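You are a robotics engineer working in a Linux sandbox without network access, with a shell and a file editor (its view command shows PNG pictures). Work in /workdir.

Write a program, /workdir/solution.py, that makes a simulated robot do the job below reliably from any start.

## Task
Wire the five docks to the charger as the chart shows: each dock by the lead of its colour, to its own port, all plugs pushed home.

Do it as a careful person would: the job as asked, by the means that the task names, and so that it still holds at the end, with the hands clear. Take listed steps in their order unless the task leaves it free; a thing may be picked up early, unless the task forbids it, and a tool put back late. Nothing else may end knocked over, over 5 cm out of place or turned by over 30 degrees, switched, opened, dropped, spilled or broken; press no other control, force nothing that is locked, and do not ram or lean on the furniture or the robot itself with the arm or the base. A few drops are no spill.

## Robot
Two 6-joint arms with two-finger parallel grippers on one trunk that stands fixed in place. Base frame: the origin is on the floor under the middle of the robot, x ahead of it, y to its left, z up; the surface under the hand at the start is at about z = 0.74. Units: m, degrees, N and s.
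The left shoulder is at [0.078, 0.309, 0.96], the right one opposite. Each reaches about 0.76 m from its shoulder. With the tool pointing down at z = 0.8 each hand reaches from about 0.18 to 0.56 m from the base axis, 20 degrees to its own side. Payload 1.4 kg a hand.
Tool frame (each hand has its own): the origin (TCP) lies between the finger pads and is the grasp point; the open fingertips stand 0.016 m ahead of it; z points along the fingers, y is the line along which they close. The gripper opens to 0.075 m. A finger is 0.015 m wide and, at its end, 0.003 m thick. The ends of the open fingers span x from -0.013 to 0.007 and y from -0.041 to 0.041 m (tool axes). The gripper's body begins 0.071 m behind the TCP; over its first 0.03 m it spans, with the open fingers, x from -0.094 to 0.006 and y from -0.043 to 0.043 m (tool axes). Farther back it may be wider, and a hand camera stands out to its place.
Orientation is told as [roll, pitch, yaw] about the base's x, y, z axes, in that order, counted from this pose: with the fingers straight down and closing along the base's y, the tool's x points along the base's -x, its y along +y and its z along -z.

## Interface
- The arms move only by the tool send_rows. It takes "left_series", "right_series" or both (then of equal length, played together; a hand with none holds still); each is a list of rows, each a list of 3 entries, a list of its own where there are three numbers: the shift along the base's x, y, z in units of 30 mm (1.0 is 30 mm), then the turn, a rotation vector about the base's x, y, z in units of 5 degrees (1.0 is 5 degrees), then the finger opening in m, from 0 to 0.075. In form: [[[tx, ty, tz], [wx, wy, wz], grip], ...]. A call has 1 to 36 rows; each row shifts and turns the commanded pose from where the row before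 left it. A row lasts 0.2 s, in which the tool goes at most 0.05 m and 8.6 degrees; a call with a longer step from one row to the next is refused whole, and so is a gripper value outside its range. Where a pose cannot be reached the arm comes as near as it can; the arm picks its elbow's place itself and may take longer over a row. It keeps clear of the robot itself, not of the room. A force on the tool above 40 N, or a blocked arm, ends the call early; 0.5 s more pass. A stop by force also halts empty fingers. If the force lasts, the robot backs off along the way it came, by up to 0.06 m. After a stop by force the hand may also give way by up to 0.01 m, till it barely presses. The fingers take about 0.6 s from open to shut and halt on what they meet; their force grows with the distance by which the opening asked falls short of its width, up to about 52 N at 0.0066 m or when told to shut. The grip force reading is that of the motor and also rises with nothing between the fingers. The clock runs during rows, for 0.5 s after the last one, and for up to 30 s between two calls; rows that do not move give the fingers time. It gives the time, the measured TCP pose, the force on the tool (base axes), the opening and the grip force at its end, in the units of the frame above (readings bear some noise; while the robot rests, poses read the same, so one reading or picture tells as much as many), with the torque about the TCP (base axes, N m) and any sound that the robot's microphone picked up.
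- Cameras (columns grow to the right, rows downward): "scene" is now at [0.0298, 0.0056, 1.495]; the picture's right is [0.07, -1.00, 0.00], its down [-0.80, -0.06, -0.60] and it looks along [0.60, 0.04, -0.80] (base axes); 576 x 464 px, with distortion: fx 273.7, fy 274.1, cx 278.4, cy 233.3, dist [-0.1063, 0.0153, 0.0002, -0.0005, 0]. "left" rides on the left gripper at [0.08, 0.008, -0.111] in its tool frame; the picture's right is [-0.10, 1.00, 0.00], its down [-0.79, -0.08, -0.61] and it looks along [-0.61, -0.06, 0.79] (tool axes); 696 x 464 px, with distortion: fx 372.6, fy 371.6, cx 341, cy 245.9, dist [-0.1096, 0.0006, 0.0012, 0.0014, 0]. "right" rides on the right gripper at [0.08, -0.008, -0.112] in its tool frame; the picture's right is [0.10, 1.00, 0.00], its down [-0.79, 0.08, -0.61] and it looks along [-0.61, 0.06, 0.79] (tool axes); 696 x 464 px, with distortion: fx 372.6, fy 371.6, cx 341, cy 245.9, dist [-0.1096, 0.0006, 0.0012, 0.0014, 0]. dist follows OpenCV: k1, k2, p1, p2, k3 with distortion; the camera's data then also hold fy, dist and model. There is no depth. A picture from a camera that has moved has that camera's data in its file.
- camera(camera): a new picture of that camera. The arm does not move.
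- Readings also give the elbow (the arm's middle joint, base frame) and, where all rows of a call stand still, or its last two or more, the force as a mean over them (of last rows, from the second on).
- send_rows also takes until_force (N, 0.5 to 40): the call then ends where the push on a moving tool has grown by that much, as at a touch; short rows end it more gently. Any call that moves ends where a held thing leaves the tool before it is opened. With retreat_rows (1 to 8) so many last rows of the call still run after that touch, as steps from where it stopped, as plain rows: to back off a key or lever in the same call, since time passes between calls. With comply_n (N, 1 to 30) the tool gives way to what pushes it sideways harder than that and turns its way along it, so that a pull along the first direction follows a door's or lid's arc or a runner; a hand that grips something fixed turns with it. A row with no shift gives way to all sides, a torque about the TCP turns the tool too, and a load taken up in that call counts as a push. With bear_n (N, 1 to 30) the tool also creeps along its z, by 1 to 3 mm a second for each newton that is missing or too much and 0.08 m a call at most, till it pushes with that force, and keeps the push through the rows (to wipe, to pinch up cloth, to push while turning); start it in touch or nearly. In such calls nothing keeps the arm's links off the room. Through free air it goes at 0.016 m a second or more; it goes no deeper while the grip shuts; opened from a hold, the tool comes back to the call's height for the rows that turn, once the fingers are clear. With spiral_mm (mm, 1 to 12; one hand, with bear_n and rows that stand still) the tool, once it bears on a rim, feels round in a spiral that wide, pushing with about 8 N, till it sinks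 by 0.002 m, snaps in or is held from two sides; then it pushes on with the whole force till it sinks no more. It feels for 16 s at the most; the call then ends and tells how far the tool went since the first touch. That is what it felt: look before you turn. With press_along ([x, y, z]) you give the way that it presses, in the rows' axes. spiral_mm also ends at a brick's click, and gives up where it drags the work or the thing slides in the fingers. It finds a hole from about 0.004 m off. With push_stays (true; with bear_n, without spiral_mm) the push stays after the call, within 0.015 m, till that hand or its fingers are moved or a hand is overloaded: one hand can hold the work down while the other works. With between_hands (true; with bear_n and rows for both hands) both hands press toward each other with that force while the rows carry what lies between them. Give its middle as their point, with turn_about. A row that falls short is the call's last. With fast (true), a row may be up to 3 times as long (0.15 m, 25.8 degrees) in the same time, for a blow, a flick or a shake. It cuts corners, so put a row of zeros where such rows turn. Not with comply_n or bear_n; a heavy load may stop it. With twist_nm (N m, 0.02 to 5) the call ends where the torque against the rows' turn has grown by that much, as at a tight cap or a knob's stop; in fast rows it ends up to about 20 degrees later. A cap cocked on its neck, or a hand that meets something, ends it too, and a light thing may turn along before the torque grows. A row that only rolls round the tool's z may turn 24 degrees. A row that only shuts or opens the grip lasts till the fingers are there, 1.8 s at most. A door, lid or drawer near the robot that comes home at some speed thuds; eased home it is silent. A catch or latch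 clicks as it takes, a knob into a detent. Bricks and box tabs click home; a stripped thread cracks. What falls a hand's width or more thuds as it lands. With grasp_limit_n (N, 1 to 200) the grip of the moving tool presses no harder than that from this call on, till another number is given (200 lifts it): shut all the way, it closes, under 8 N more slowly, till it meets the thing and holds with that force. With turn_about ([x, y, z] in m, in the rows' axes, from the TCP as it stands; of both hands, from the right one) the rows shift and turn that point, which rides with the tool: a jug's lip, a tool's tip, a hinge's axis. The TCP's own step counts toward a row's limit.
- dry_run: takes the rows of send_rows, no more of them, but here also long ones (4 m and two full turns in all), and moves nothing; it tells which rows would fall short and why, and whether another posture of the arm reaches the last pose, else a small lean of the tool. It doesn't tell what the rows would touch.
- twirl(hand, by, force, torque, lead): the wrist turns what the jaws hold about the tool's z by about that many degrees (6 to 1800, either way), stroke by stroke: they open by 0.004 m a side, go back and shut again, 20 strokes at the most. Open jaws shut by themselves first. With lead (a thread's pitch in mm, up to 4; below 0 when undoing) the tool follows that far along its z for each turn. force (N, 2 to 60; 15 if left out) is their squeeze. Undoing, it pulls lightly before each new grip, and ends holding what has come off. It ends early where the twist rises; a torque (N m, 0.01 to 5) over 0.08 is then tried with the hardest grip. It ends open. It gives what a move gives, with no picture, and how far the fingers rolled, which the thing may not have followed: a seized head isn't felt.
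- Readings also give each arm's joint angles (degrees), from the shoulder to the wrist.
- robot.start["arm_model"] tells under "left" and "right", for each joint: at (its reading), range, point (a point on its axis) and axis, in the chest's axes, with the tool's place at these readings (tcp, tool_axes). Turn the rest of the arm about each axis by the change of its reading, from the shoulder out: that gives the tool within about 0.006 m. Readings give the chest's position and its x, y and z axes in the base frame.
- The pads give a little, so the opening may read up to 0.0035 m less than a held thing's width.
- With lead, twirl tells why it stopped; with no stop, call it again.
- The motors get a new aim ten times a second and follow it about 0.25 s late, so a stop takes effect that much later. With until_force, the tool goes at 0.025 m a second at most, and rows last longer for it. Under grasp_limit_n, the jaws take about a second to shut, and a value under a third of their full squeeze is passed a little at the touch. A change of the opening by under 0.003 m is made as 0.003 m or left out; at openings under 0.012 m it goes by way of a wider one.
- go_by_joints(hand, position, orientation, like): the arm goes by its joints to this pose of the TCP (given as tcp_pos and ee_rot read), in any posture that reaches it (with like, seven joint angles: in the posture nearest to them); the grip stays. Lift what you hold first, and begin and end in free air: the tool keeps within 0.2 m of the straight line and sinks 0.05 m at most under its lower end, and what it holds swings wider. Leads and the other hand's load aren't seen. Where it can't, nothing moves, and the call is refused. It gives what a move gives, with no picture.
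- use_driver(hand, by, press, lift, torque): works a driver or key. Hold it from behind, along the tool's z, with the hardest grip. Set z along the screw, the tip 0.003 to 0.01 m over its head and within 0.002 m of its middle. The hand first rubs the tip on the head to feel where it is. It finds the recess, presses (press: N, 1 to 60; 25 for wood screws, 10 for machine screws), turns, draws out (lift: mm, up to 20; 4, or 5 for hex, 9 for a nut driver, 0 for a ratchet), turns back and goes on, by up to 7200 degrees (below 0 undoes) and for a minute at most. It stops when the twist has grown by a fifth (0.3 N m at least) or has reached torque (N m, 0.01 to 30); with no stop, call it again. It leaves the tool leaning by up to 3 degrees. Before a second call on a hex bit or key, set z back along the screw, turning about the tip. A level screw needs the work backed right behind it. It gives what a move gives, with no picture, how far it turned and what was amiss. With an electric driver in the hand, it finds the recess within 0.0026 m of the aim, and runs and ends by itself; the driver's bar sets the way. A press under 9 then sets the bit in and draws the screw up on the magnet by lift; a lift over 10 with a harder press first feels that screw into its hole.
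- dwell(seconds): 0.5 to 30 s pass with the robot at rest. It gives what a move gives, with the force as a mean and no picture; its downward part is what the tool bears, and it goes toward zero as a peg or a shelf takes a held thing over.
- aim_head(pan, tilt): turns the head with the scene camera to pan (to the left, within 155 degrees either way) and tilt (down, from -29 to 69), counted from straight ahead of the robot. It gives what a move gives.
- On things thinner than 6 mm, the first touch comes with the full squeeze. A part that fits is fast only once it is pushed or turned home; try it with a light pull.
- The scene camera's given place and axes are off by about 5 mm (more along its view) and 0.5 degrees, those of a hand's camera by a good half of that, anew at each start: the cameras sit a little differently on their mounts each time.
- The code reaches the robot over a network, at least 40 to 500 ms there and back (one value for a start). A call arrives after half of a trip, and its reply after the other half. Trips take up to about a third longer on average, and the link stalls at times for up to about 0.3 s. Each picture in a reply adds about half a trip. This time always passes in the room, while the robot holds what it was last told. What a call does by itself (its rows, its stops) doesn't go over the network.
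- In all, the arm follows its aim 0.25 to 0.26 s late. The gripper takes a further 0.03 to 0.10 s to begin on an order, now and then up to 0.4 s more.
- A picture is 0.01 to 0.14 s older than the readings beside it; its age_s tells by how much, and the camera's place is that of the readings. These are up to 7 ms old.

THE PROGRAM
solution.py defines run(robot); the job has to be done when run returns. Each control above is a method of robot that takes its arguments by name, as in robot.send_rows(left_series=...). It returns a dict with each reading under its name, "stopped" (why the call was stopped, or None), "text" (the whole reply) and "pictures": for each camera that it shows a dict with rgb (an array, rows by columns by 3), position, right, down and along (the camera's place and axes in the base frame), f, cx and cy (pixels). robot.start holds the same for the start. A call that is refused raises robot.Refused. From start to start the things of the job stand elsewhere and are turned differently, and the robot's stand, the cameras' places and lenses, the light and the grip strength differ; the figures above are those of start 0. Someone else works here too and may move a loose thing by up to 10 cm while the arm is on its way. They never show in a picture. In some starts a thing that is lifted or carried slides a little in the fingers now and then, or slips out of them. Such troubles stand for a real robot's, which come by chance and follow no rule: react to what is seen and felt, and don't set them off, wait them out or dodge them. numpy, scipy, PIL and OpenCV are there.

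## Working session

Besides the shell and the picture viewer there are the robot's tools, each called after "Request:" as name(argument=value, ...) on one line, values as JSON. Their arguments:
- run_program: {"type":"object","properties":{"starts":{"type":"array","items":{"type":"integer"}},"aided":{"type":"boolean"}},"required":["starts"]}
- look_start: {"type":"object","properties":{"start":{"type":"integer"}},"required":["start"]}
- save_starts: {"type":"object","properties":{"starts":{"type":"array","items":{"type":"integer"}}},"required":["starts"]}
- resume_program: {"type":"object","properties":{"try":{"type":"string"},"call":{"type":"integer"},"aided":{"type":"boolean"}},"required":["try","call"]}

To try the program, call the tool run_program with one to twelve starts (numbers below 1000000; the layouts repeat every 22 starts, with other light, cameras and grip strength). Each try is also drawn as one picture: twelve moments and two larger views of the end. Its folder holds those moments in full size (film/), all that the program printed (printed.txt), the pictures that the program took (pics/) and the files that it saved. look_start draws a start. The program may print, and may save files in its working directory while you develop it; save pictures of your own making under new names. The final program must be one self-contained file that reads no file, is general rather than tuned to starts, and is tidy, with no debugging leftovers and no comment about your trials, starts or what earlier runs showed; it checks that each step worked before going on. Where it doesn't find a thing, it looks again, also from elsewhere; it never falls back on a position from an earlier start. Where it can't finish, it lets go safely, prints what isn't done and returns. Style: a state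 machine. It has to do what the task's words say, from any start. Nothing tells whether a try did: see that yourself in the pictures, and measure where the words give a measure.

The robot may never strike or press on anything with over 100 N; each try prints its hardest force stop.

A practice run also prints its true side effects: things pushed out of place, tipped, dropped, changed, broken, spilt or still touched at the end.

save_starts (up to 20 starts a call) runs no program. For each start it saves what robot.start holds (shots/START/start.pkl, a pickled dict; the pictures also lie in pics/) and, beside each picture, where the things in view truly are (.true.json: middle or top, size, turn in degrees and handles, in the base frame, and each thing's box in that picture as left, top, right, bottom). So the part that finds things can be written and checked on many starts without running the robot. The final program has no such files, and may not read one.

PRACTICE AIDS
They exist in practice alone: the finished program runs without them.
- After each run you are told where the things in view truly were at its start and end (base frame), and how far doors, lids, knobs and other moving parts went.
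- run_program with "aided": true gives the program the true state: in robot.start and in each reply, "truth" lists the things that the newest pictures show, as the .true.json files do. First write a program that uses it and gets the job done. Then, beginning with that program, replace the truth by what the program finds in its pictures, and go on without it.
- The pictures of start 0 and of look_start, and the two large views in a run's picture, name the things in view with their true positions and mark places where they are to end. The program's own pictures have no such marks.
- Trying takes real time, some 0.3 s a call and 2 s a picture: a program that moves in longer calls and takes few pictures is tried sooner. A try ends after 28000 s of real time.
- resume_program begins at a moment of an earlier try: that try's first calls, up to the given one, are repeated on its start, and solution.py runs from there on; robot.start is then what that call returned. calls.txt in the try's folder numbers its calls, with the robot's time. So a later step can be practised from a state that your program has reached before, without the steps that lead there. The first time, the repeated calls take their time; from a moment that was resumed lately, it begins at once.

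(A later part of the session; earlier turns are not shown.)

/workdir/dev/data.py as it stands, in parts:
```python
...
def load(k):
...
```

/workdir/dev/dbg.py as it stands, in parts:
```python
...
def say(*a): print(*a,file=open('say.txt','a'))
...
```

Request:
run_program(starts=[7,5,4,6,2,0], aided=true)

```text
start 7: the program ran to its end; ended at 1275 s after 567 calls; force stops 0; side effects: none; picture: runs/035_start7/film.png
truly, at the start (base frame, m): blue lead middle [0.403, 0.07, 0.742]; blue flat plug middle [0.403, 0.316, 0.745], turned 0.0 degrees; blue small plug middle [0.403, -0.176, 0.745], turned -180.0 degrees; green lead middle [0.309, -0.032, 0.742]; green flat plug middle [0.308, 0.213, 0.745], turned 1.0 degrees; green small plug middle [0.315, -0.277, 0.745], turned -179.0 degrees; pink lead middle [0.467, 0.037, 0.742]; pink flat plug middle [0.446, 0.282, 0.745], turned 5.0 degrees; pink small plug middle [0.487, -0.209, 0.745], turned -175.0 degrees; yellow lead middle [0.38, 0.178, 0.744]; yellow flat plug middle [0.375, 0.421, 0.745], turned 4.0 degrees; yellow small plug middle [0.329, -0.055, 0.745], turned 155.0 degrees; red lead middle [0.332, 0.057, 0.748]; red flat plug middle [0.361, 0.298, 0.748], turned 56.0 degrees; red small plug middle [0.347, -0.187, 0.746], turned -128.0 degrees; cordless flosser middle [0.483, 0.39, 0.881], turned -90.0 degrees
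truly, at the end (base frame, m): blue lead middle [0.376, 0.298, 0.757]; blue flat plug middle [0.501, 0.131, 0.774], turned 89.0 degrees; blue small plug middle [0.421, 0.48, 0.774], turned -89.0 degrees; green lead middle [0.346, 0.255, 0.759]; green flat plug middle [0.501, 0.167, 0.775], turned -90.0 degrees; green small plug middle [0.42, 0.39, 0.773], turned -89.0 degrees; pink lead middle [0.379, -0.041, 0.755]; pink flat plug middle [0.501, 0.059, 0.775], turned -90.0 degrees; pink small plug middle [0.501, -0.15, 0.774], turned -90.0 degrees; yellow lead middle [0.39, -0.091, 0.758]; yellow flat plug middle [0.501, 0.095, 0.774], turned -89.0 degrees; yellow small plug middle [0.421, -0.29, 0.774], turned -91.0 degrees; red lead middle [0.401, -0.174, 0.769]; red flat plug middle [0.501, 0.023, 0.774], turned 91.0 degrees; red small plug middle [0.42, -0.379, 0.774], turned 88.0 degrees; cordless toothbrush middle [0.483, 0.48, 0.883], turned -90.0 degrees
chart: the blue lead joins dock 1 and port 2, from the left
chart: the green lead joins dock 2 and port 1, from the left
chart: the pink lead joins dock 3 and port 4, from the left
chart: the yellow lead joins dock 4 and port 3, from the left
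chart: the red lead joins dock 5 and port 5, from the left
the red lead's dock plug is home
the yellow lead's dock plug is home
the pink lead's dock plug is home
the red lead's charger plug is home
grasp: something is in the fingers' way at the yellow lead's charger plug
grasp: something is in the fingers' way at the yellow lead's charger plug
the yellow lead's charger plug is home
the pink lead's charger plug is home
the blue lead's dock plug is home
the blue lead's charger plug is home
the green lead's dock plug is home
the green lead's charger plug is home
the green lead's dock plug is not home
the green lead's dock plug is home
all five docks are wired

start 5: the program ran to its end; ended at 1676 s after 770 calls; force stops 10, the hardest at 40 N; side effects: none; picture: runs/035_start5/film.png
truly, at the start (base frame, m): blue lead middle [0.515, -0.065, 0.743]; blue flat plug middle [0.563, 0.176, 0.745], turned -3.0 degrees; blue small plug middle [0.45, -0.302, 0.745], turned 170.0 degrees; green lead middle [0.35, -0.114, 0.742]; green flat plug middle [0.358, 0.132, 0.745], turned -2.0 degrees; green small plug middle [0.341, -0.359, 0.745], turned 178.0 degrees; pink lead middle [0.504, -0.042, 0.742]; pink flat plug middle [0.515, 0.197, 0.745], turned -5.0 degrees; pink small plug middle [0.491, -0.282, 0.745], turned 169.0 degrees; yellow lead middle [0.407, 0.081, 0.743]; yellow flat plug middle [0.426, 0.322, 0.745], turned -5.0 degrees; yellow small plug middle [0.393, -0.16, 0.745], turned -180.0 degrees; red lead middle [0.417, -0.061, 0.743]; red flat plug middle [0.433, 0.178, 0.745], turned -3.0 degrees; red small plug middle [0.405, -0.302, 0.745], turned 176.0 degrees; cordless toothbrush middle [0.533, 0.38, 0.883], turned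 -90.0 degrees
truly, at the end (base frame, m): blue lead middle [0.429, 0.194, 0.756]; blue flat plug middle [0.551, 0.031, 0.774], turned -91.0 degrees; blue small plug middle [0.471, 0.38, 0.774], turned -89.0 degrees; green lead middle [0.397, 0.154, 0.76]; green flat plug middle [0.551, 0.067, 0.773], turned -90.0 degrees; green small plug middle [0.47, 0.29, 0.774], turned -90.0 degrees; pink lead middle [0.43, -0.137, 0.753]; pink flat plug middle [0.551, -0.041, 0.774], turned -90.0 degrees; pink small plug middle [0.551, -0.25, 0.774], turned -90.0 degrees; yellow lead middle [0.44, -0.19, 0.757]; yellow flat plug middle [0.551, -0.005, 0.774], turned -90.0 degrees; yellow small plug middle [0.471, -0.39, 0.774], turned -91.0 degrees; red lead middle [0.45, -0.274, 0.761]; red flat plug middle [0.551, -0.077, 0.774], turned -88.0 degrees; red small plug middle [0.47, -0.479, 0.774], turned -92.0 degrees; cordless nail buffer middle [0.533, -0.48, 0.861], turned -90.0 degrees
chart: the blue lead joins dock 1 and port 2, from the left
chart: the green lead joins dock 2 and port 1, from the left
chart: the pink lead joins dock 3 and port 4, from the left
chart: the yellow lead joins dock 4 and port 3, from the left
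chart: the red lead joins dock 5 and port 5, from the left
the red lead's dock plug is home
the yellow lead's dock plug is home
the pink lead's dock plug is home
the red lead's charger plug is home
align: the yellow lead's charger plug does not come to its socket
the yellow lead's charger plug is not home
the yellow lead's charger plug is home
carry: the left arm stopped: stopped in row 5 (left hand): the held thing left the tool; the commanded pose is now the measured one
push: the pink lead's charger plug does not snap home
the pink lead's charger plug is not home
the pink lead's charger plug is home
push: the blue lead's dock plug does not snap home
the blue lead's dock plug is not home
align: the blue lead's dock plug sits askew in the hand
the blue lead's dock plug is not home
the blue lead's dock plug is home
the blue lead's charger plug is home
the green lead's dock plug is home
the green lead's charger plug is home
all five docks are wired

start 4: the program ran to its end; ended at 1460 s after 706 calls; force stops 15, the hardest at 53 N; side effects: none; picture: runs/035_start4/film.png
truly, at the start (base frame, m): blue lead middle [0.358, -0.039, 0.742]; blue flat plug middle [0.354, 0.207, 0.745], turned 1.0 degrees; blue small plug middle [0.361, -0.285, 0.745], turned -179.0 degrees; green lead middle [0.263, -0.189, 0.742]; green flat plug middle [0.237, 0.055, 0.745], turned 7.0 degrees; green small plug middle [0.287, -0.433, 0.745], turned -176.0 degrees; pink lead middle [0.43, -0.059, 0.742]; pink flat plug middle [0.456, 0.186, 0.745], turned -6.0 degrees; pink small plug middle [0.404, -0.303, 0.745], turned 174.0 degrees; yellow lead middle [0.3, -0.113, 0.745]; yellow flat plug middle [0.286, 0.13, 0.745], turned 16.0 degrees; yellow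 small plug middle [0.268, -0.355, 0.745], turned 176.0 degrees; red lead middle [0.284, -0.009, 0.742]; red flat plug middle [0.235, 0.229, 0.745], turned 10.0 degrees; red small plug middle [0.328, -0.246, 0.745], turned -170.0 degrees; cordless face brush middle [0.513, -0.25, 0.865], turned -90.0 degrees
truly, at the end (base frame, m): blue lead middle [0.326, 0.192, 0.755]; blue flat plug middle [0.45, 0.031, 0.774], turned -89.0 degrees; blue small plug middle [0.371, 0.38, 0.774], turned -89.0 degrees; green lead middle [0.296, 0.159, 0.759]; green flat plug middle [0.451, 0.067, 0.774], turned -90.0 degrees; green small plug middle [0.37, 0.29, 0.774], turned -90.0 degrees; pink lead middle [0.33, -0.139, 0.754]; pink flat plug middle [0.45, -0.04, 0.773], turned -92.0 degrees; pink small plug middle [0.451, -0.25, 0.774], turned -89.0 degrees; yellow lead middle [0.347, -0.193, 0.756]; yellow flat plug middle [0.451, -0.005, 0.774], turned -90.0 degrees; yellow small plug middle [0.37, -0.39, 0.773], turned -91.0 degrees; red lead middle [0.343, -0.269, 0.763]; red flat plug middle [0.451, -0.077, 0.774], turned -90.0 degrees; red small plug middle [0.369, -0.478, 0.774], turned -97.0 degrees; cordless nail buffer middle [0.433, -0.48, 0.861], turned -90.0 degrees
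chart: the blue lead joins dock 1 and port 2, from the left
chart: the green lead joins dock 2 and port 1, from the left
chart: the pink lead joins dock 3 and port 4, from the left
chart: the yellow lead joins dock 4 and port 3, from the left
chart: the red lead joins dock 5 and port 5, from the left
the yellow lead's dock plug is home
the red lead's dock plug is home
the pink lead's dock plug is home
the pink lead's charger plug is home
tug: no piece of the cord of the red lead's charger plug can be taken
push: the red lead's charger plug does not snap home
the red lead's charger plug is not home
the red lead's charger plug is home
the yellow lead's charger plug is home
the blue lead's dock plug is home
align: the blue lead's charger plug does not come to its socket
setting down: the left arm stopped: stopped in row 3 (left hand): the force on the tool passed its limit at 53 N (the readings are from after the stop); the commanded pose is now the measured one
the blue lead's charger plug is not home
the blue lead's charger plug is home
the green lead's dock plug is home
the green lead's charger plug is home
all five docks are wired

start 6: the program ran to its end; ended at 1067 s after 458 calls; force stops 1, the hardest at 40 N; side effects: none; picture: runs/035_start6/film.png
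truly, at the start (base frame, m): blue lead middle [0.431, -0.095, 0.742]; blue flat plug middle [0.485, 0.142, 0.745], turned -10.0 degrees; blue small plug middle [0.38, -0.334, 0.745], turned 168.0 degrees; green lead middle [0.273, 0.021, 0.742]; green flat plug middle [0.276, 0.266, 0.745], turned -1.0 degrees; green small plug middle [0.27, -0.224, 0.745], turned 179.0 degrees; pink lead middle [0.503, 0.057, 0.742]; pink flat plug middle [0.559, 0.295, 0.745], turned -15.0 degrees; pink small plug middle [0.472, -0.187, 0.745], turned 176.0 degrees; yellow lead middle [0.317, 0.089, 0.742]; yellow flat plug middle [0.295, 0.334, 0.745], turned 5.0 degrees; yellow small plug middle [0.339, -0.157, 0.745], turned -175.0 degrees; red lead middle [0.433, -0.002, 0.744]; red flat plug middle [0.474, 0.234, 0.745], turned -11.0 degrees; red small plug middle [0.415, -0.243, 0.747], turned 173.0 degrees; cordless flosser middle [0.483, 0.34, 0.881], turned -90.0 degrees
truly, at the end (base frame, m): blue lead middle [0.376, 0.243, 0.755]; blue flat plug middle [0.501, 0.081, 0.774], turned -90.0 degrees; blue small plug middle [0.421, 0.43, 0.774], turned -90.0 degrees; green lead middle [0.347, 0.205, 0.76]; green flat plug middle [0.501, 0.117, 0.774], turned -90.0 degrees; green small plug middle [0.42, 0.34, 0.774], turned -90.0 degrees; pink lead middle [0.381, -0.083, 0.754]; pink flat plug middle [0.501, 0.009, 0.774], turned -90.0 degrees; pink small plug middle [0.501, -0.2, 0.774], turned -90.0 degrees; yellow lead middle [0.39, -0.141, 0.757]; yellow flat plug middle [0.501, 0.045, 0.774], turned -89.0 degrees; yellow small plug middle [0.421, -0.34, 0.774], turned -91.0 degrees; red lead middle [0.401, -0.225, 0.762]; red flat plug middle [0.501, -0.028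, 0.774], turned -88.0 degrees; red small plug middle [0.42, -0.429, 0.774], turned -92.0 degrees; cordless toothbrush middle [0.483, 0.43, 0.883], turned -90.0 degrees
chart: the blue lead joins dock 1 and port 2, from the left
chart: the green lead joins dock 2 and port 1, from the left
chart: the pink lead joins dock 3 and port 4, from the left
chart: the yellow lead joins dock 4 and port 3, from the left
chart: the red lead joins dock 5 and port 5, from the left
the red lead's dock plug is home
the pink lead's dock plug is home
the red lead's charger plug is home
the yellow lead's dock plug is home
the yellow lead's charger plug is home
grasp: the fingers closed to 0.0 m on the pink lead's charger plug
the pink lead's charger plug is home
the blue lead's dock plug is home
the blue lead's charger plug is home
the green lead's dock plug is home
the green lead's charger plug is home
all five docks are wired

start 2: the program ran to its end; ended at 1640 s after 747 calls; force stops 10, the hardest at 40 N; side effects: none; picture: runs/035_start2/film.png
truly, at the start (base frame, m): blue lead middle [0.498, 0.06, 0.742]; blue flat plug middle [0.543, 0.302, 0.745], turned -5.0 degrees; blue small plug middle [0.452, -0.183, 0.745], turned 171.0 degrees; green lead middle [0.326, 0.146, 0.742]; green flat plug middle [0.32, 0.392, 0.745], turned 1.0 degrees; green small plug middle [0.332, -0.099, 0.745], turned -179.0 degrees; pink lead middle [0.502, 0.096, 0.743]; pink flat plug middle [0.473, 0.335, 0.745], turned 5.0 degrees; pink small plug middle [0.516, -0.142, 0.745], turned 174.0 degrees; yellow lead middle [0.365, 0.18, 0.742]; yellow flat plug middle [0.359, 0.426, 0.745], turned 1.0 degrees; yellow small plug middle [0.371, -0.066, 0.745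], turned -179.0 degrees; red lead middle [0.41, 0.11, 0.742]; red flat plug middle [0.409, 0.356, 0.745], turned 0.0 degrees; red small plug middle [0.41, -0.135, 0.745], turned -180.0 degrees; cordless flosser middle [0.533, 0.44, 0.881], turned -90.0 degrees
truly, at the end (base frame, m): blue lead middle [0.426, 0.349, 0.758]; blue flat plug middle [0.551, 0.181, 0.774], turned 90.0 degrees; blue small plug middle [0.471, 0.53, 0.774], turned -89.0 degrees; green lead middle [0.396, 0.306, 0.759]; green flat plug middle [0.551, 0.217, 0.774], turned -90.0 degrees; green small plug middle [0.469, 0.44, 0.774], turned -88.0 degrees; pink lead middle [0.43, 0.015, 0.753]; pink flat plug middle [0.551, 0.109, 0.775], turned -90.0 degrees; pink small plug middle [0.551, -0.1, 0.773], turned -90.0 degrees; yellow lead middle [0.442, -0.041, 0.757]; yellow flat plug middle [0.551, 0.145, 0.774], turned -89.0 degrees; yellow small plug middle [0.471, -0.24, 0.774], turned -90.0 degrees; red lead middle [0.451, -0.123, 0.761]; red flat plug middle [0.551, 0.073, 0.774], turned -89.0 degrees; red small plug middle [0.47, -0.329, 0.774], turned -93.0 degrees; cordless toothbrush middle [0.533, 0.53, 0.883], turned -90.0 degrees
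chart: the blue lead joins dock 1 and port 2, from the left
chart: the green lead joins dock 2 and port 1, from the left
chart: the pink lead joins dock 3 and port 4, from the left
chart: the yellow lead joins dock 4 and port 3, from the left
chart: the red lead joins dock 5 and port 5, from the left
the red lead's dock plug is home
the pink lead's dock plug is home
the red lead's charger plug is home
the yellow lead's dock plug is home
grasp: something is in the fingers' way at the yellow lead's charger plug
grasp: something is in the fingers' way at the yellow lead's charger plug
the yellow lead's charger plug is home
the pink lead's charger plug is home
the blue lead's dock plug is home
the blue lead's charger plug is home
the green lead's dock plug is home
push: the green lead's charger plug does not snap home
the green lead's charger plug is not home
push: the green lead's charger plug does not snap home
the green lead's charger plug is not home
the green lead's charger plug is home
all five docks are wired

start 0: the program ran to its end; ended at 1040 s after 403 calls; force stops 0; side effects: none; picture: runs/035_start0/film.png
truly, at the start (base frame, m): blue lead middle [0.449, -0.026, 0.743]; blue flat plug middle [0.45, 0.218, 0.745], turned -1.0 degrees; blue small plug middle [0.456, -0.27, 0.746], turned -178.0 degrees; green lead middle [0.451, -0.186, 0.744]; green flat plug middle [0.519, 0.048, 0.746], turned -17.0 degrees; green small plug middle [0.393, -0.422, 0.745], turned 166.0 degrees; pink lead middle [0.514, -0.037, 0.742]; pink flat plug middle [0.516, 0.209, 0.745], turned 0.0 degrees; pink small plug middle [0.511, -0.283, 0.745], turned 180.0 degrees; yellow lead middle [0.332, -0.012, 0.742]; yellow flat plug middle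 [0.344, 0.234, 0.745], turned -3.0 degrees; yellow small plug middle [0.32, -0.258, 0.745], turned 177.0 degrees; red lead middle [0.389, -0.079, 0.742]; red flat plug middle [0.402, 0.167, 0.745], turned -3.0 degrees; red small plug middle [0.377, -0.323, 0.745], turned 177.0 degrees; cordless toothbrush middle [0.533, 0.38, 0.883], turned -90.0 degrees
truly, at the end (base frame, m): blue lead middle [0.425, 0.193, 0.755]; blue flat plug middle [0.551, 0.031, 0.774], turned -91.0 degrees; blue small plug middle [0.471, 0.38, 0.774], turned -89.0 degrees; green lead middle [0.396, 0.156, 0.759]; green flat plug middle [0.551, 0.067, 0.774], turned -90.0 degrees; green small plug middle [0.47, 0.29, 0.774], turned -90.0 degrees; pink lead middle [0.431, -0.131, 0.754]; pink flat plug middle [0.551, -0.041, 0.774], turned -90.0 degrees; pink small plug middle [0.551, -0.25, 0.773], turned -90.0 degrees; yellow lead middle [0.441, -0.191, 0.757]; yellow flat plug middle [0.551, -0.005, 0.774], turned -90.0 degrees; yellow small plug middle [0.471, -0.39, 0.774], turned -91.0 degrees; red lead middle [0.452, -0.274, 0.761]; red flat plug middle [0.551, -0.077, 0.774], turned -90.0 degrees; red small plug middle [0.47, -0.48, 0.774], turned -91.0 degrees; cordless nail buffer middle [0.533, -0.48, 0.861], turned -90.0 degrees
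chart: the blue lead joins dock 1 and port 2, from the left
chart: the green lead joins dock 2 and port 1, from the left
chart: the pink lead joins dock 3 and port 4, from the left
chart: the yellow lead joins dock 4 and port 3, from the left
chart: the red lead joins dock 5 and port 5, from the left
the red lead's dock plug is home
the yellow lead's dock plug is home
the pink lead's dock plug is home
the red lead's charger plug is home
the yellow lead's charger plug is home
the pink lead's charger plug is home
grasp: something is in the fingers' way at the blue lead's dock plug
grasp: something is in the fingers' way at the blue lead's dock plug
the blue lead's dock plug is home
the blue lead's charger plug is home
the green lead's dock plug is home
the green lead's charger plug is home
all five docks are wired
```

```bash
cd /workdir; for s in 5 4; do echo "=== $s"; python3 dev/brief.py 035_start$s | cut -c1-1500; done
```

```text
=== 5
 socket err 4.4 [7, 7, 8, 7, 6, 6, 8, 8, 8, 6]
Rs #64 at [0.406 -0.305] yaw -94 w 12.0 grip right 43 low 0.02 0.012 align#74 [1 3.2] [1 0.1] push *snap
Ys #87 at [0.392 -0.174] yaw -85 w 12.3 ttilt -4 FLANKED grip right 0 stage [0.42 -0.21] -45 low 0.01 0.012
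Ys #99 at [0.415 -0.208] yaw -49 w 12.4 ttilt -4 grip right 43 low 0.05 0.0122 align#109 [0.2 -0.1] push *snap
Ps #119 at [0.491 -0.283] yaw -101 w 12.3 grip right 28 stage [0.495 -0.27] -45 low 0.01 0.0118
Ps #131 at [0.494 -0.293] yaw -79 w 12.2 grip right 43 low 0.01 0.012 align#141 [0.2 -0.2] push *snap
Gf #151 at [0.359 0.127] yaw 88 w 16.0 grip left -12 stage [0.345 0.57] 75 tow low 0.01 0.016
Bf #165 at [0.558 0.169] yaw 69 w 15.4 grip left 15 stage [0.39 0.54] 75 tow low 0.02 0.0158
Rf #179 at [0.425 -0.048] yaw 86 w 16.8 FLANKED grip right 15 stage [0.51 -0.09] 45 low 0.01 0.0158
Rf #191 at [0.509 -0.092] yaw 46 w 16.1 ttilt -3 grip right 43 low 0.03 0.016 align#201 [-3 0.5] [0.4 0.3] push [-0.4 1.1] STOP r12 r the arm was blocked [-0.3 1.2] STOP r11 r the arm was blocked *snap
Yf #219 at [0.421 0.044] yaw 84 w 16.1 grip right 43 low 0.04 0.0158 align#229 [-0.6 0.9] push [-0.6 1.6] STOP r14 r the arm was blocked [-0.5 1.5] STOP r9 r 40 N [-0.4 1.5] STOP r10 r 40 N [-0.5 1.5] STOP r9 r 40 N [-0.4 1.6] STOP r10 r the arm was blocked [-0.4 1.8] align#244 [-0.3 -0.1] push [-0.3 -0.3] STOP r12 r the arm was blocked [-0.3 -0.2] STOP r11 r the arm was blocked [-0.3 0.3] STOP r8 r 40 N [-0.3 0.3] STOP r11 r 40 N [-0.4 -0.5] STOP r10 r the arm was blocked [-0.4 0.2] align#259 [-0.3 3] [-0.5 2.6] [-0.6 2.8] [-0.5 2.8] [-0.5 2.7] [-0.5 2.6] [-0.5 2.5] [-0.5 2.5] [-0.4 2.2] [-0.3 2.4] [-0.3 2.5] [-0.3 2.4] !! SETBACK Yf does not come to its socket recover#295 inspect#302 Yf 0.92 inf OUT Yf 0.90 inf OUT
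Yf #308 at [0.423 0.041] yaw 80 w 16.0 grip left 0 stage [0.435 0] 75 land [0.8 0.1 0.8] fixed low 0.01 0.0161
Yf #322 at [0.438 0.004] yaw 60 w 16.1 grip right 43 low 0.02 0.016 align#333 [-1.6 4] [-0.7 0.5] push *snap
Pf #346 at [0.515 0.175] yaw 89 w 16.2 grip left -12 flip stage [0.495 0.12] 45 land [-1 0.5 -1.1] fixed low 0.01 0.0161
Pf #359 at [0.501 0.118] yaw 47 w 17.0 ttilt -8 grip left 43 land [-2.7 1.6 -2.7] fixed low 0.13 0.0161 STOP r5 l the held thing left the tool *thud !! SETBACK the left arm stopped: r5 l the held thing left the tool recover#369
Pf #373 at [0.519 0.122] yaw 47 w 16.5 grip left 0 flip stage [0.51 0.06] 45 low 0.01 0.0161
Pf #385 at [0.511 0.063] yaw 36 w 16.7 grip left 43 low 0.01 0.016 align#395 [0.1 0.1] push [0.1 1.3] [0.2 1.2] STOP r11 l the arm was blocked [0.3 1.6] STOP r9 l 40 N [0.4 1.4] STOP r11 l 40 N [0.3 1.7] STOP r11 l the arm was blocked [0.5 1.6] align#410 [0.5 0] push [0.5 -0.2] [0.5 -0.2] STOP r11 l 40 N [0.6 0] STOP r10 l the arm was blocked [0.6 0.1] STOP r9 l 40 N [0.5 0.3] STOP r11 l the arm was blocked [0.7 0] align#425 [0.6 2.9] [0.6 2.9] [7.5 -2.8] [0.1 2.2] [0.2 -2] [1.3 -1.7] [-0.9 1.9] [-0.6 -1.2] push [0.1 2.4] align#451 [-0.7 0.3] push [0.1 1] [0.1 0.9] STOP r12 l the arm was blocked [0.2 1] STOP r10 l the arm was blocked [0.8 0.8] STOP r10 l 40 N [0.4 1.8] STOP r11 l the arm was blocked [0.8 1.1] !! SETBACK Pf does not snap home recover#466 inspect#473 Pf 0.93 inf OUT Pf 0.90 inf OUT
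Pf #479 at [0.51 0.062] yaw 33 w 16.7 grip left 0 flip stage [0.465 0.03] 75 low 0.01 0.016
Pf #491 at [0.466 0.036] yaw 37 w 16.7 grip left 43 low 0.01 0.016 align#503 [-0.1 0.3] push [0.2 1.1] [0.1 1] *snap
Bs #517 at [0.438 0.074] yaw -72 w 12.2 grip left 43 low 0.03 0.012 align#527 [0.3 -0.4] push [0.4 -8.2] align#532 [0.4 -1.8] [-0.3 -0.7] push [0.5 -9.6] align#540 [0.5 -6.1] [-0.8 9.9] [0.3 3.6] [0.2 0.9] push [0.4 -6.4] align#554 [0.4 -7.9] [-1.4 7.1] [0.4 3.4] [0.3 -0.6] push [0.5 -7.5] !! SETBACK Bs does not snap home recover#568 inspect#574 Bs 0.89 inf OUT Bs 0.88 inf OUT
Bs #580 at [0.438 0.075] yaw -89 w 12.2 grip left 0 stage [0.435 0.06] -60 low 0.01 0.012
Bs #592 at [0.435 0.064] yaw -86 w 12.2 grip left 43 low 0.03 0.012 align#602 [-0.3 -3.4] [1.3 3.6] [0.5 -0.2] push [0.5 -7.6] align#613 [0.3 -9.9] [0.5 11] [0.7 4.3] [-0.4 -8.5] !! SETBACK Bs sits askew in the hand recover#625 inspect#631 Bs 0.89 inf OUT Bs 0.88 inf OUT
Bs #637 at [0.434 0.067] yaw -96 w 12.2 ttilt -1 grip left 0 stage [0.48 0.03] -75 low 0.01 0.012
Bs #649 at [0.479 0.035] yaw -90 w 12.2 ttilt -3 grip left 43 low 0.05 0.012 align#659 [0.2 -7.4] [-0.2 5.3] [-0.1 1.7] [0.2 -0.2] push *snap
Bf #678 at [0.402 0.47] yaw 57 w 15.9 grip left 43 low 0.04 0.0161 align#689 [-3.4 -1.2] [0.7 -0.2] push *snap
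Gs #702 at [0.376 0.119] yaw -55 w 11.9 grip left 43 low 0.02 0.0122 align#712 [-1.2 2] [-0.1 0] push *snap
Gf #725 at [0.34 0.57] yaw 50 w 15.9 grip left 43 land [-0.6 2.4 -0.8] fixed low 0.03 0.016 align#737 [-3.2 5.2] [-1.9 -6.4] [0.3 0] push *snap inspect#753 Rs 0.02 0.7 Ys 0.02 0.7 Ps 0.02 1.0 Ps 0.04 0.7 Rf 0.01 -0.1 Pf 0.02 -1.7 Yf 0.01 -0.4 Bf 0.01 -0.2 Gf 0.01 0.3 Gs 0.03 1.0 Bs 0.06 1.1 Gs 0.04 0.5 Bs 0.06 0.7 finish#770 END calls 770 sim 1676 real 2219 cpu 142 setbacks 5 seated 10 
=== 4
 socket err 4.1 [6, 7, 7, 7, 7, 6, 7, 8, 8, 6]
Rs #64 at [0.326 -0.247] yaw -80 w 12.3 PINNED
Ys #66 at [0.268 -0.354] yaw -93 w 13.0 FLANKED grip right 0 stage [0.315 -0.42] -75 land [1.3 -0.3 0.9] fixed low 0.01 0.012
Ys #79 at [0.315 -0.419] yaw -77 w 12.1 grip right 43 low 0.01 0.012 align#89 [0.3 -0.3] push [0 0.8] STOP r12 r the arm was blocked [0 1] STOP r10 r the arm was blocked *snap
Rs #104 at [0.326 -0.248] yaw -82 w 12.3 grip right 15 stage [0.375 -0.24] -30 low 0.01 0.012
Rs #116 at [0.377 -0.253] yaw -43 w 12.1 ttilt -2 FLANKED grip right 15 stage [0.39 -0.18] -30 low 0.01 0.012
Rs #128 at [0.388 -0.181] yaw -19 w 11.9 ttilt -2 grip right 43 low 0.02 0.012 align#139 [-0.6 1.4] [-0.3 0.4] push *snap
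Ps #152 at [0.402 -0.302] yaw -96 w 12.5 grip right 38 low 0.01 0.012 align#162 [0.2 1.1] [0.2 0.9] push *snap STOP r13 r the arm was blocked
Gf #176 at [0.236 0.054] yaw 96 w 16.1 grip left 0 flip stage [0.255 0.6] 120 tow low 0.01 0.0161
Bf #190 at [0.354 0.207] yaw 91 w 15.6 grip left -12 flip stage [0.3 0.57] 105 tow low 0.01 0.0161
Rf #204 at [0.329 -0.03] yaw 74 w 16.7 COVERED FLANKED
Yf #206 at [0.308 0.046] yaw 97 w 16.3 PINNED
Pf #208 at [0.448 0.163] yaw 71 w 16.1 grip left 43 low 0.01 0.016 align#219 [-0.4 3.9] [0.6 0.5] push [0.3 1.1] STOP r11 l 40 N *snap
Rf #235 at [0.322 -0.034] yaw 73 w 16.6 ttilt -2 COVERED FLANKED
Yf #237 at [0.308 0.044] yaw 95 w 16.4 PINNED
Rf #239 at [0.322 -0.034] yaw 73 w 16.8 ttilt -2 COVERED FLANKED PINNED tug#241 !! SETBACK no piece of the cord of Rf can be taken recover#250
Rf #252 at [0.322 -0.035] yaw 73 w 16.8 ttilt -2 COVERED FLANKED grip right 0 stage [0.375 -0.09] 75 land [7.5 3.3 1] fixed low 0.02 0.0101
Rf #265 at [0.35 -0.084] yaw 30 w 17.1 ttilt -12 FLANKED PINNED
Yf #267 at [0.34 0.001] yaw 98 w 16.2 PINNED
Rf #269 at [0.35 -0.085] yaw 31 w 16.6 ttilt -12 COVERED FLANKED PINNED tug#272 piece [0.3 -0.132] right 0 to [0.255 -0.21] land [-2.7 0 3.6] fixed
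Rf #288 at [0.318 -0.13] yaw 25 w 17.3 ttilt -8 FLANKED PINNED
Yf #290 at [0.339 -0.064] yaw 64 w 16.6 FLANKED PINNED
Rf #292 at [0.318 -0.129] yaw 24 w 17.3 ttilt -8 FLANKED grip right 0 stage [0.33 -0.15] 75 land [1 0.2 0.4] fixed low 0.01 0.0161
Rf #305 at [0.34 -0.137] yaw 31 w 16.7 ttilt -7 grip right 43 low 0.06 0.016 align#315 [-3.3 -1] [-1 1.9] [-0.2 0.9] push [-0.3 1.1] [-0.3 1] [-0.3 1.1] STOP r11 r the arm was blocked [-0.2 1.1] [-0.4 1.1] STOP r9 r 40 N [-0.4 1.1] align#336 [-0.5 -0.3] push [-0.5 -0.4] STOP r10 r 40 N [-0.5 -0.4] STOP r10 r 40 N [-0.5 -0.4] STOP r9 r 40 N [-0.5 -0.3] [-0.5 -0.3] STOP r9 r 40 N [-0.5 -0.3] align#351 [-0.6 2.8] [-0.7 2.6] [-0.7 2.2] [-0.6 2.8] [-6.3 -9.8] [-0.6 2.1] [-0.6 1.4] [-0.2 1.6] [0.3 -6.3] [-1.3 -3.4] [-0.3 2.9] [0 4.2] [1.3 0.5] push [1.8 -11.3] align#392 [1.1 -1.2] [0.5 -1.1] [-0.3 1.9] [-0.6 -1.6] [-0 1.6] [0.1 -1.6] [0.4 -0.2] push [-0.1 1.6] STOP r9 r 40 N [-0.2 1.2] STOP r9 r 40 N [-0.2 1.6] STOP r8 r 40 N [-0.2 1.6] STOP r11 r 40 N [-0.3 1.1] STOP r9 r 40 N [-0.2 1.6] !! SETBACK Rf does not snap home recover#425 inspect#432 Rf 0.92 inf OUT Rf 0.91 inf OUT
Rf #438 at [0.341 -0.137] yaw 11 w 16.4 ttilt -7 grip right 0 stage [0.39 -0.15] 45 low 0.01 0.0161
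Rf #451 at [0.392 -0.147] yaw 5 w 16.7 ttilt -3 grip left 43 land [0.7 0.1 1.2] fixed low 0.04 0.016 align#463 [2.1 0.4] [1 0.1] push [0.1 0.7] [0.2 0.8] *snap
Yf #480 at [0.37 -0.011] yaw 36 w 16.3 PINNED
Yf #482 at [0.37 -0.012] yaw 36 w 16.4 PINNED grip left 43 low 0.01 0.0161 align#492 [3.2 0.6] [-1 0.2] push [0.1 1.2] [0.1 1] *snap
Bs #509 at [0.345 0.077] yaw -85 w 12.1 grip left 43 low 0.02 0.012 align#519 [-0 -0.4] push *snap
Bf #529 at [0.302 0.605] yaw 37 w 16.4 ttilt -6 grip left 43 land [1.2 1 1.4] fixed low 0.14 0.016 align#541 [1 0.7] [0.2 0.5] push [0.4 1.3] [0.5 1.2] STOP r12 l the arm was blocked [0.6 1.3] STOP r9 l 40 N [0.6 1.1] STOP r10 l 40 N [0.7 1.3] STOP r11 l the arm was blocked [0.8 1.5] align#559 [0.7 -0.3] push [0.7 -0.2] [0.7 -0.1] STOP r12 l the arm was blocked [0.8 -0.1] STOP r10 l the arm was blocked [0.7 -0.1] STOP r10 l 40 N [0.8 -0.2] STOP r11 l the arm was blocked [0.9 0] align#574 [0.8 3] [0.9 2.6] [0.9 2.6] [0.9 2.6] [0.8 2.6] [0.9 2.8] [0.7 2.7] [0.7 2.6] [0.8 2.6] [0.7 2.5] [0.6 2.5] [0.6 2.6] [0.7 2.6] !! SETBACK Bf does not come to its socket recover#613 STOP r3 l 53 N inspect#620 Bf 0.01 3.0 OUT Bf 0.01 3.1 OUT reseat#624 *snap low 0.01 0.016 inspect#635 Bf 0.01 -0.1 
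Gs #639 at [0.293 0.118] yaw -97 w 12.2 PINNED grip left 43 low 0.02 0.012 align#649 [-0.1 2.9] [0.3 0.7] push *snap
Gf #662 at [0.254 0.642] yaw 50 w 16.2 grip left 43 land [2.6 4.3 1] fixed low 0.02 0.016 align#674 [1.8 0.3] [0.6 0.4] push *snap inspect#687 Rs 0.02 1.5 Ys 0.02 1.9 OUT Rs 0.04 1.2 Ys 0.04 1.8 OUT Ys 0.03 1.5 Ps 0.02 1.0 Ps 0.04 0.8 Rf 0.01 -0.4 Pf 0.04 -0.9 Yf 0.01 -0.5 Bf 0.01 0.4 Gf 0.01 -0.2 Gs 0.04 0.6 Bs 0.06 0.4 finish#706 END calls 706 sim 1460 real 2280 cpu 144 setbacks 3 seated 10 
```

```bash
cd /workdir && cat > tmp/v9.py <<'E'
import sys,pickle,re,numpy as np
# per insertion: true pose at each hold picture during push
for run in sys.argv[1:]:
    D=pickle.load(open(f'/workdir/runs/{run}/log.pkl','rb')); H={r['n']:r for r in D['log'] if r['what']=='hold'}
    state=None; last=None; out=''; first=False
    for l in open(f'/workdir/runs/{run}/say.txt'):
        m=re.match(r'-- (\w+) #(\d+) t=\d+ ?(\w*)',l)
        def f(r):
            t=r['truth']; sx=round((r['socket'][0]-0.015)/.05)*.05+.015 if r['kind']=='flat' or r['lead']==2 else round((r['socket'][0]-0.035)/.05)*.05+.035
            return '(%d d%.0f y%d t%d|e%.0f,%.0f)'%(r['n'],(sx-0.014-t['centre'][0])*1e3,(t['yaw']%180)-90,t['tilt']-90,r['plug']['yaw']*57.3,r['plug']['tilt']*57.3)
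        if m:
            state=m[1]
            if state=='carry': out+='\n'+run[4:]+' '+m[3]
            if state=='push' and last: out+=' '+last['view']['arm'][0]+'PUSH'+f(last); k=0
        m=re.match(r' +hold #(\d+)',l)
        if m and int(m[1]) in H:
            last=H[int(m[1])]
            if state=='push':
                k+=1
                if k in(1,3): out+=' '+f(last)
        if 'snap' in l and 'HEARD' in l: out+=' SNAP'
    print('\n'.join(o[:330] for o in out.split('\n')))
E
python3 tmp/v9.py 035_start{5,4,2,7,6,0}
```

```text
start5 Rs rPUSH(80 d7 y0 t1|e-0,0) SNAP
start5 Ys rPUSH(112 d7 y0 t0|e-0,0) SNAP
start5 Ps rPUSH(144 d8 y0 t-1|e0,-2) SNAP
start5 Rf rPUSH(207 d8 y0 t-3|e-0,-2) (209 d5 y0 t-3|e-0,-2) SNAP
start5 Yf rPUSH(232 d7 y0 t-7|e-0,-5) (234 d4 y0 t-7|e0,-5) (238 d4 y0 t-7|e-0,-6) rPUSH(247 d4 y-1 t-9|e-1,-7) (249 d4 y-1 t-8|e-1,-7) (253 d3 y0 t-8|e-1,-6)
start5 Yf rPUSH(339 d7 y0 t-1|e-0,-0) SNAP
start5 Pf
start5 Pf lPUSH(398 d8 y0 t-3|e0,-2) (400 d5 y0 t-3|e-0,-2) (404 d4 y0 t-3|e0,-1) lPUSH(413 d5 y0 t-5|e0,-3) (415 d4 y0 t-6|e-0,-4) (419 d4 y0 t-5|e0,-3) lPUSH(449 d9 y0 t-6|e-0,-4) (451 d7 y0 t-6|e-0,-4) lPUSH(454 d9 y0 t-6|e-0,-4) (456 d7 y0 t-6|e-0,-5) (460 d8 y0 t-6|e0,-4)
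start5 Pf lPUSH(506 d9 y0 t-2|e0,0) (508 d5 y0 t-1|e-0,0) SNAP
start5 Bs lPUSH(530 d7 y0 t1|e0,0) (532 d4 y0 t1|e-0,-13) lPUSH(538 d8 y0 t1|e-0,0) (540 d4 y0 t1|e0,-13) lPUSH(552 d9 y0 t2|e-0,1) (554 d4 y0 t2|e-0,-12) lPUSH(566 d8 y0 t3|e-0,2) (568 d4 y0 t3|e-0,-10)
start5 Bs lPUSH(611 d8 y0 t1|e0,0) (613 d4 y0 t1|e-0,-12)
start5 Bs lPUSH(671 d8 y0 t0|e0,-1) SNAP
start5 Bf lPUSH(695 d8 y-1 t-2|e-0,-3) SNAP
start5 Gs lPUSH(718 d7 y0 t1|e0,-0) SNAP
start5 Gf lPUSH(746 d7 y0 t1|e-0,1) SNAP

start4 Ys rPUSH(92 d8 y-1 t1|e-0,0) (94 d4 y0 t1|e-0,1) SNAP
start4 Rs rPUSH(145 d7 y-1 t-4|e-0,-4) SNAP
start4 Ps rPUSH(168 d7 y0 t-5|e0,-4) SNAP
start4 Pf lPUSH(225 d8 y0 t-2|e-0,-1) (227 d4 y-1 t-2|e-1,-1) SNAP
start4 Rf rPUSH(324 d7 y0 t-4|e-0,-2) (326 d5 y0 t-5|e-1,-3) (330 d4 y-1 t-5|e-1,-3) rPUSH(339 d4 y1 t-4|e1,-2) (341 d4 y1 t-5|e0,-3) (345 d4 y1 t-5|e0,-3) rPUSH(390 d9 y1 t-6|e1,11) (392 d9 y1 t-7|e1,-2) rPUSH(413 d8 y1 t-11|e1,-7) (415 d6 y0 t-12|e0,-8) (419 d6 y0 t-12|e0,-8)
start4 Rf lPUSH(469 d8 y1 t-1|e0,-1) (471 d4 y0 t0|e0,-1) SNAP
start4 Yf lPUSH(498 d9 y0 t-1|e-0,-0) (500 d5 y0 t-1|e0,-1) SNAP
start4 Bs lPUSH(522 d8 y0 t0|e-0,0) SNAP
start4 Bf lPUSH(547 d8 y0 t-5|e0,-3) (549 d4 y0 t-5|e0,-4) (553 d4 y0 t-5|e0,-3) lPUSH(562 d3 y1 t-6|e1,-4) (564 d3 y1 t-6|e1,-5) (568 d3 y1 t-6|e1,-4) SNAP
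start4 Gs lPUSH(655 d7 y0 t-1|e-0,0) SNAP
start4 Gf lPUSH(680 d7 y0 t-1|e0,-0) SNAP

start2 Rs rPUSH(84 d7 y0 t-2|e-0,-1) SNAP
start2 Ps rPUSH(120 d8 y0 t1|e-0,0) SNAP
start2 Rf lPUSH(216 d8 y0 t-1|e0,0) (218 d4 y0 t-1|e1,-0) SNAP
start2 Ys rPUSH(254 d8 y0 t0|e-0,1) SNAP
start2 Yf lPUSH(310 d8 y0 t-1|e0,0) SNAP
start2 Pf lPUSH(335 d8 y0 t-3|e-0,-0) (337 d4 y0 t-3|e-0,-0) SNAP
start2 Bs lPUSH(358 d7 y0 t2|e-0,1) SNAP
start2 Bf lPUSH(386 d8 y0 t-1|e-0,-0) SNAP
start2 Gs lPUSH(412 d7 y0 t1|e0,0) SNAP
start2 Gf lPUSH(437 d8 y0 t-5|e-0,-2) (439 d5 y0 t-5|e-1,-3) (443 d4 y0 t-5|e-0,-3) lPUSH(458 d7 y0 t-11|e-0,-8) (460 d6 y0 t-12|e0,-10) (464 d7 y0 t-11|e0,-8) lPUSH(482 d9 y0 t-5|e0,-2) (484 d4 y0 t-8|e0,-3) (488 d4 y0 t-7|e-0,-2) lPUSH(536 d8 y0 t-18|e0,-0) (538 d8 y0 t-19|e0,-1)
start2 Gf lPUSH(601 d8 y-1 t-4|e-0,-2) (603 d4 y0 t-4|e-0,-2) (607 d4 y0 t-4|e-0,-3) lPUSH(622 d8 y0 t-6|e-0,-5) (624 d6 y0 t-7|e0,-5) (628 d7 y0 t-5|e0,-4) lPUSH(652 d9 y0 t-6|e-0,-5) (654 d9 y0 t-7|e-0,-5) lPUSH(665 d8 y0 t-6|e-0,-4) (667 d5 y0 t-6|e0,-5) (671 d5 y0 t-5|e0,-3)
start2 Gf lPUSH(716 d8 y0 t-1|e-0,0) (718 d4 y0 t-1|e0,0) SNAP

start7 Rs rPUSH(93 d8 y-1 t1|e-0,0) SNAP
start7 Ys rPUSH(128 d7 y0 t0|e1,1) SNAP
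start7 Ps rPUSH(161 d6 y0 t1|e0,0) SNAP
start7 Rf rPUSH(223 d8 y0 t1|e-0,0) SNAP
start7 Yf lPUSH(290 d8 y0 t-2|e0,-1) SNAP
start7 Pf lPUSH(328 d8 y0 t-2|e0,-0) (330 d4 y0 t-2|e0,-1) SNAP
start7 Bs lPUSH(353 d8 y0 t0|e0,-0) (355 d4 y1 t0|e0,-0) SNAP
start7 Bf lPUSH(394 d8 y0 t-1|e-0,-0) (396 d4 y0 t-1|e-0,-0) (400 d4 y0 t-1|e0,0) SNAP
start7 Gs lPUSH(421 d7 y0 t-1|e-0,0) SNAP
start7 Gf lPUSH(449 d8 y0 t-1|e0,-1) (451 d4 y0 t-1|e-0,-1) (455 d4 y0 t-1|e-0,-2) lPUSH(467 d8 y0 t-6|e-0,-4) (469 d6 y0 t-7|e0,-7) (473 d5 y0 t-5|e-0,-5) lPUSH(491 d8 y0 t-4|e0,-3) (493 d5 y1 t-5|e1,-4) lPUSH(496 d7 y0 t-4|e0,-4) (498 d5 y0 t-5|e0,-5) SNAP

start6 Rs rPUSH(85 d8 y0 t-2|e-0,-0) SNAP
start6 Ps rPUSH(131 d8 y0 t-1|e0,-0) SNAP
start6 Rf rPUSH(192 d8 y0 t-3|e-0,-1) (194 d4 y0 t-3|e-0,-1) (198 d4 y0 t-3|e-0,-2) SNAP
start6 Ys rPUSH(231 d6 y0 t-1|e0,-1) SNAP
start6 Yf rPUSH(272 d8 y0 t-1|e-0,0) SNAP
start6 Pf lPUSH(322 d8 y0 t-2|e-0,-0) (324 d4 y-1 t-2|e-0,-1) SNAP
start6 Bs lPUSH(358 d8 y0 t1|e0,1) (360 d2 y0 t1|e-0,0) SNAP
start6 Bf lPUSH(381 d7 y0 t-1|e0,-1) SNAP
start6 Gs lPUSH(404 d7 y0 t1|e-0,1) SNAP
start6 Gf lPUSH(431 d8 y0 t0|e-0,1) (433 d4 y-1 t-1|e-0,-0) SNAP

start0 Rs rPUSH(80 d7 y0 t0|e-0,-0) SNAP
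start0 Ys rPUSH(113 d8 y0 t1|e0,1) SNAP
start0 Ps rPUSH(134 d8 y0 t1|e-0,0) SNAP
start0 Rf rPUSH(183 d7 y0 t0|e-0,-0) SNAP
start0 Yf rPUSH(203 d8 y0 t0|e-0,-0) SNAP
start0 Pf rPUSH(227 d8 y0 t-2|e0,-1) SNAP
start0 Bs lPUSH(306 d7 y0 t2|e-0,0) SNAP
start0 Bf lPUSH(330 d8 y0 t-3|e-0,-1) (332 d4 y0 t-2|e0,-1) SNAP
start0 Gs lPUSH(355 d7 y0 t1|e0,0) SNAP
start0 Gf lPUSH(379 d7 y0 t0|e0,0) SNAP
```

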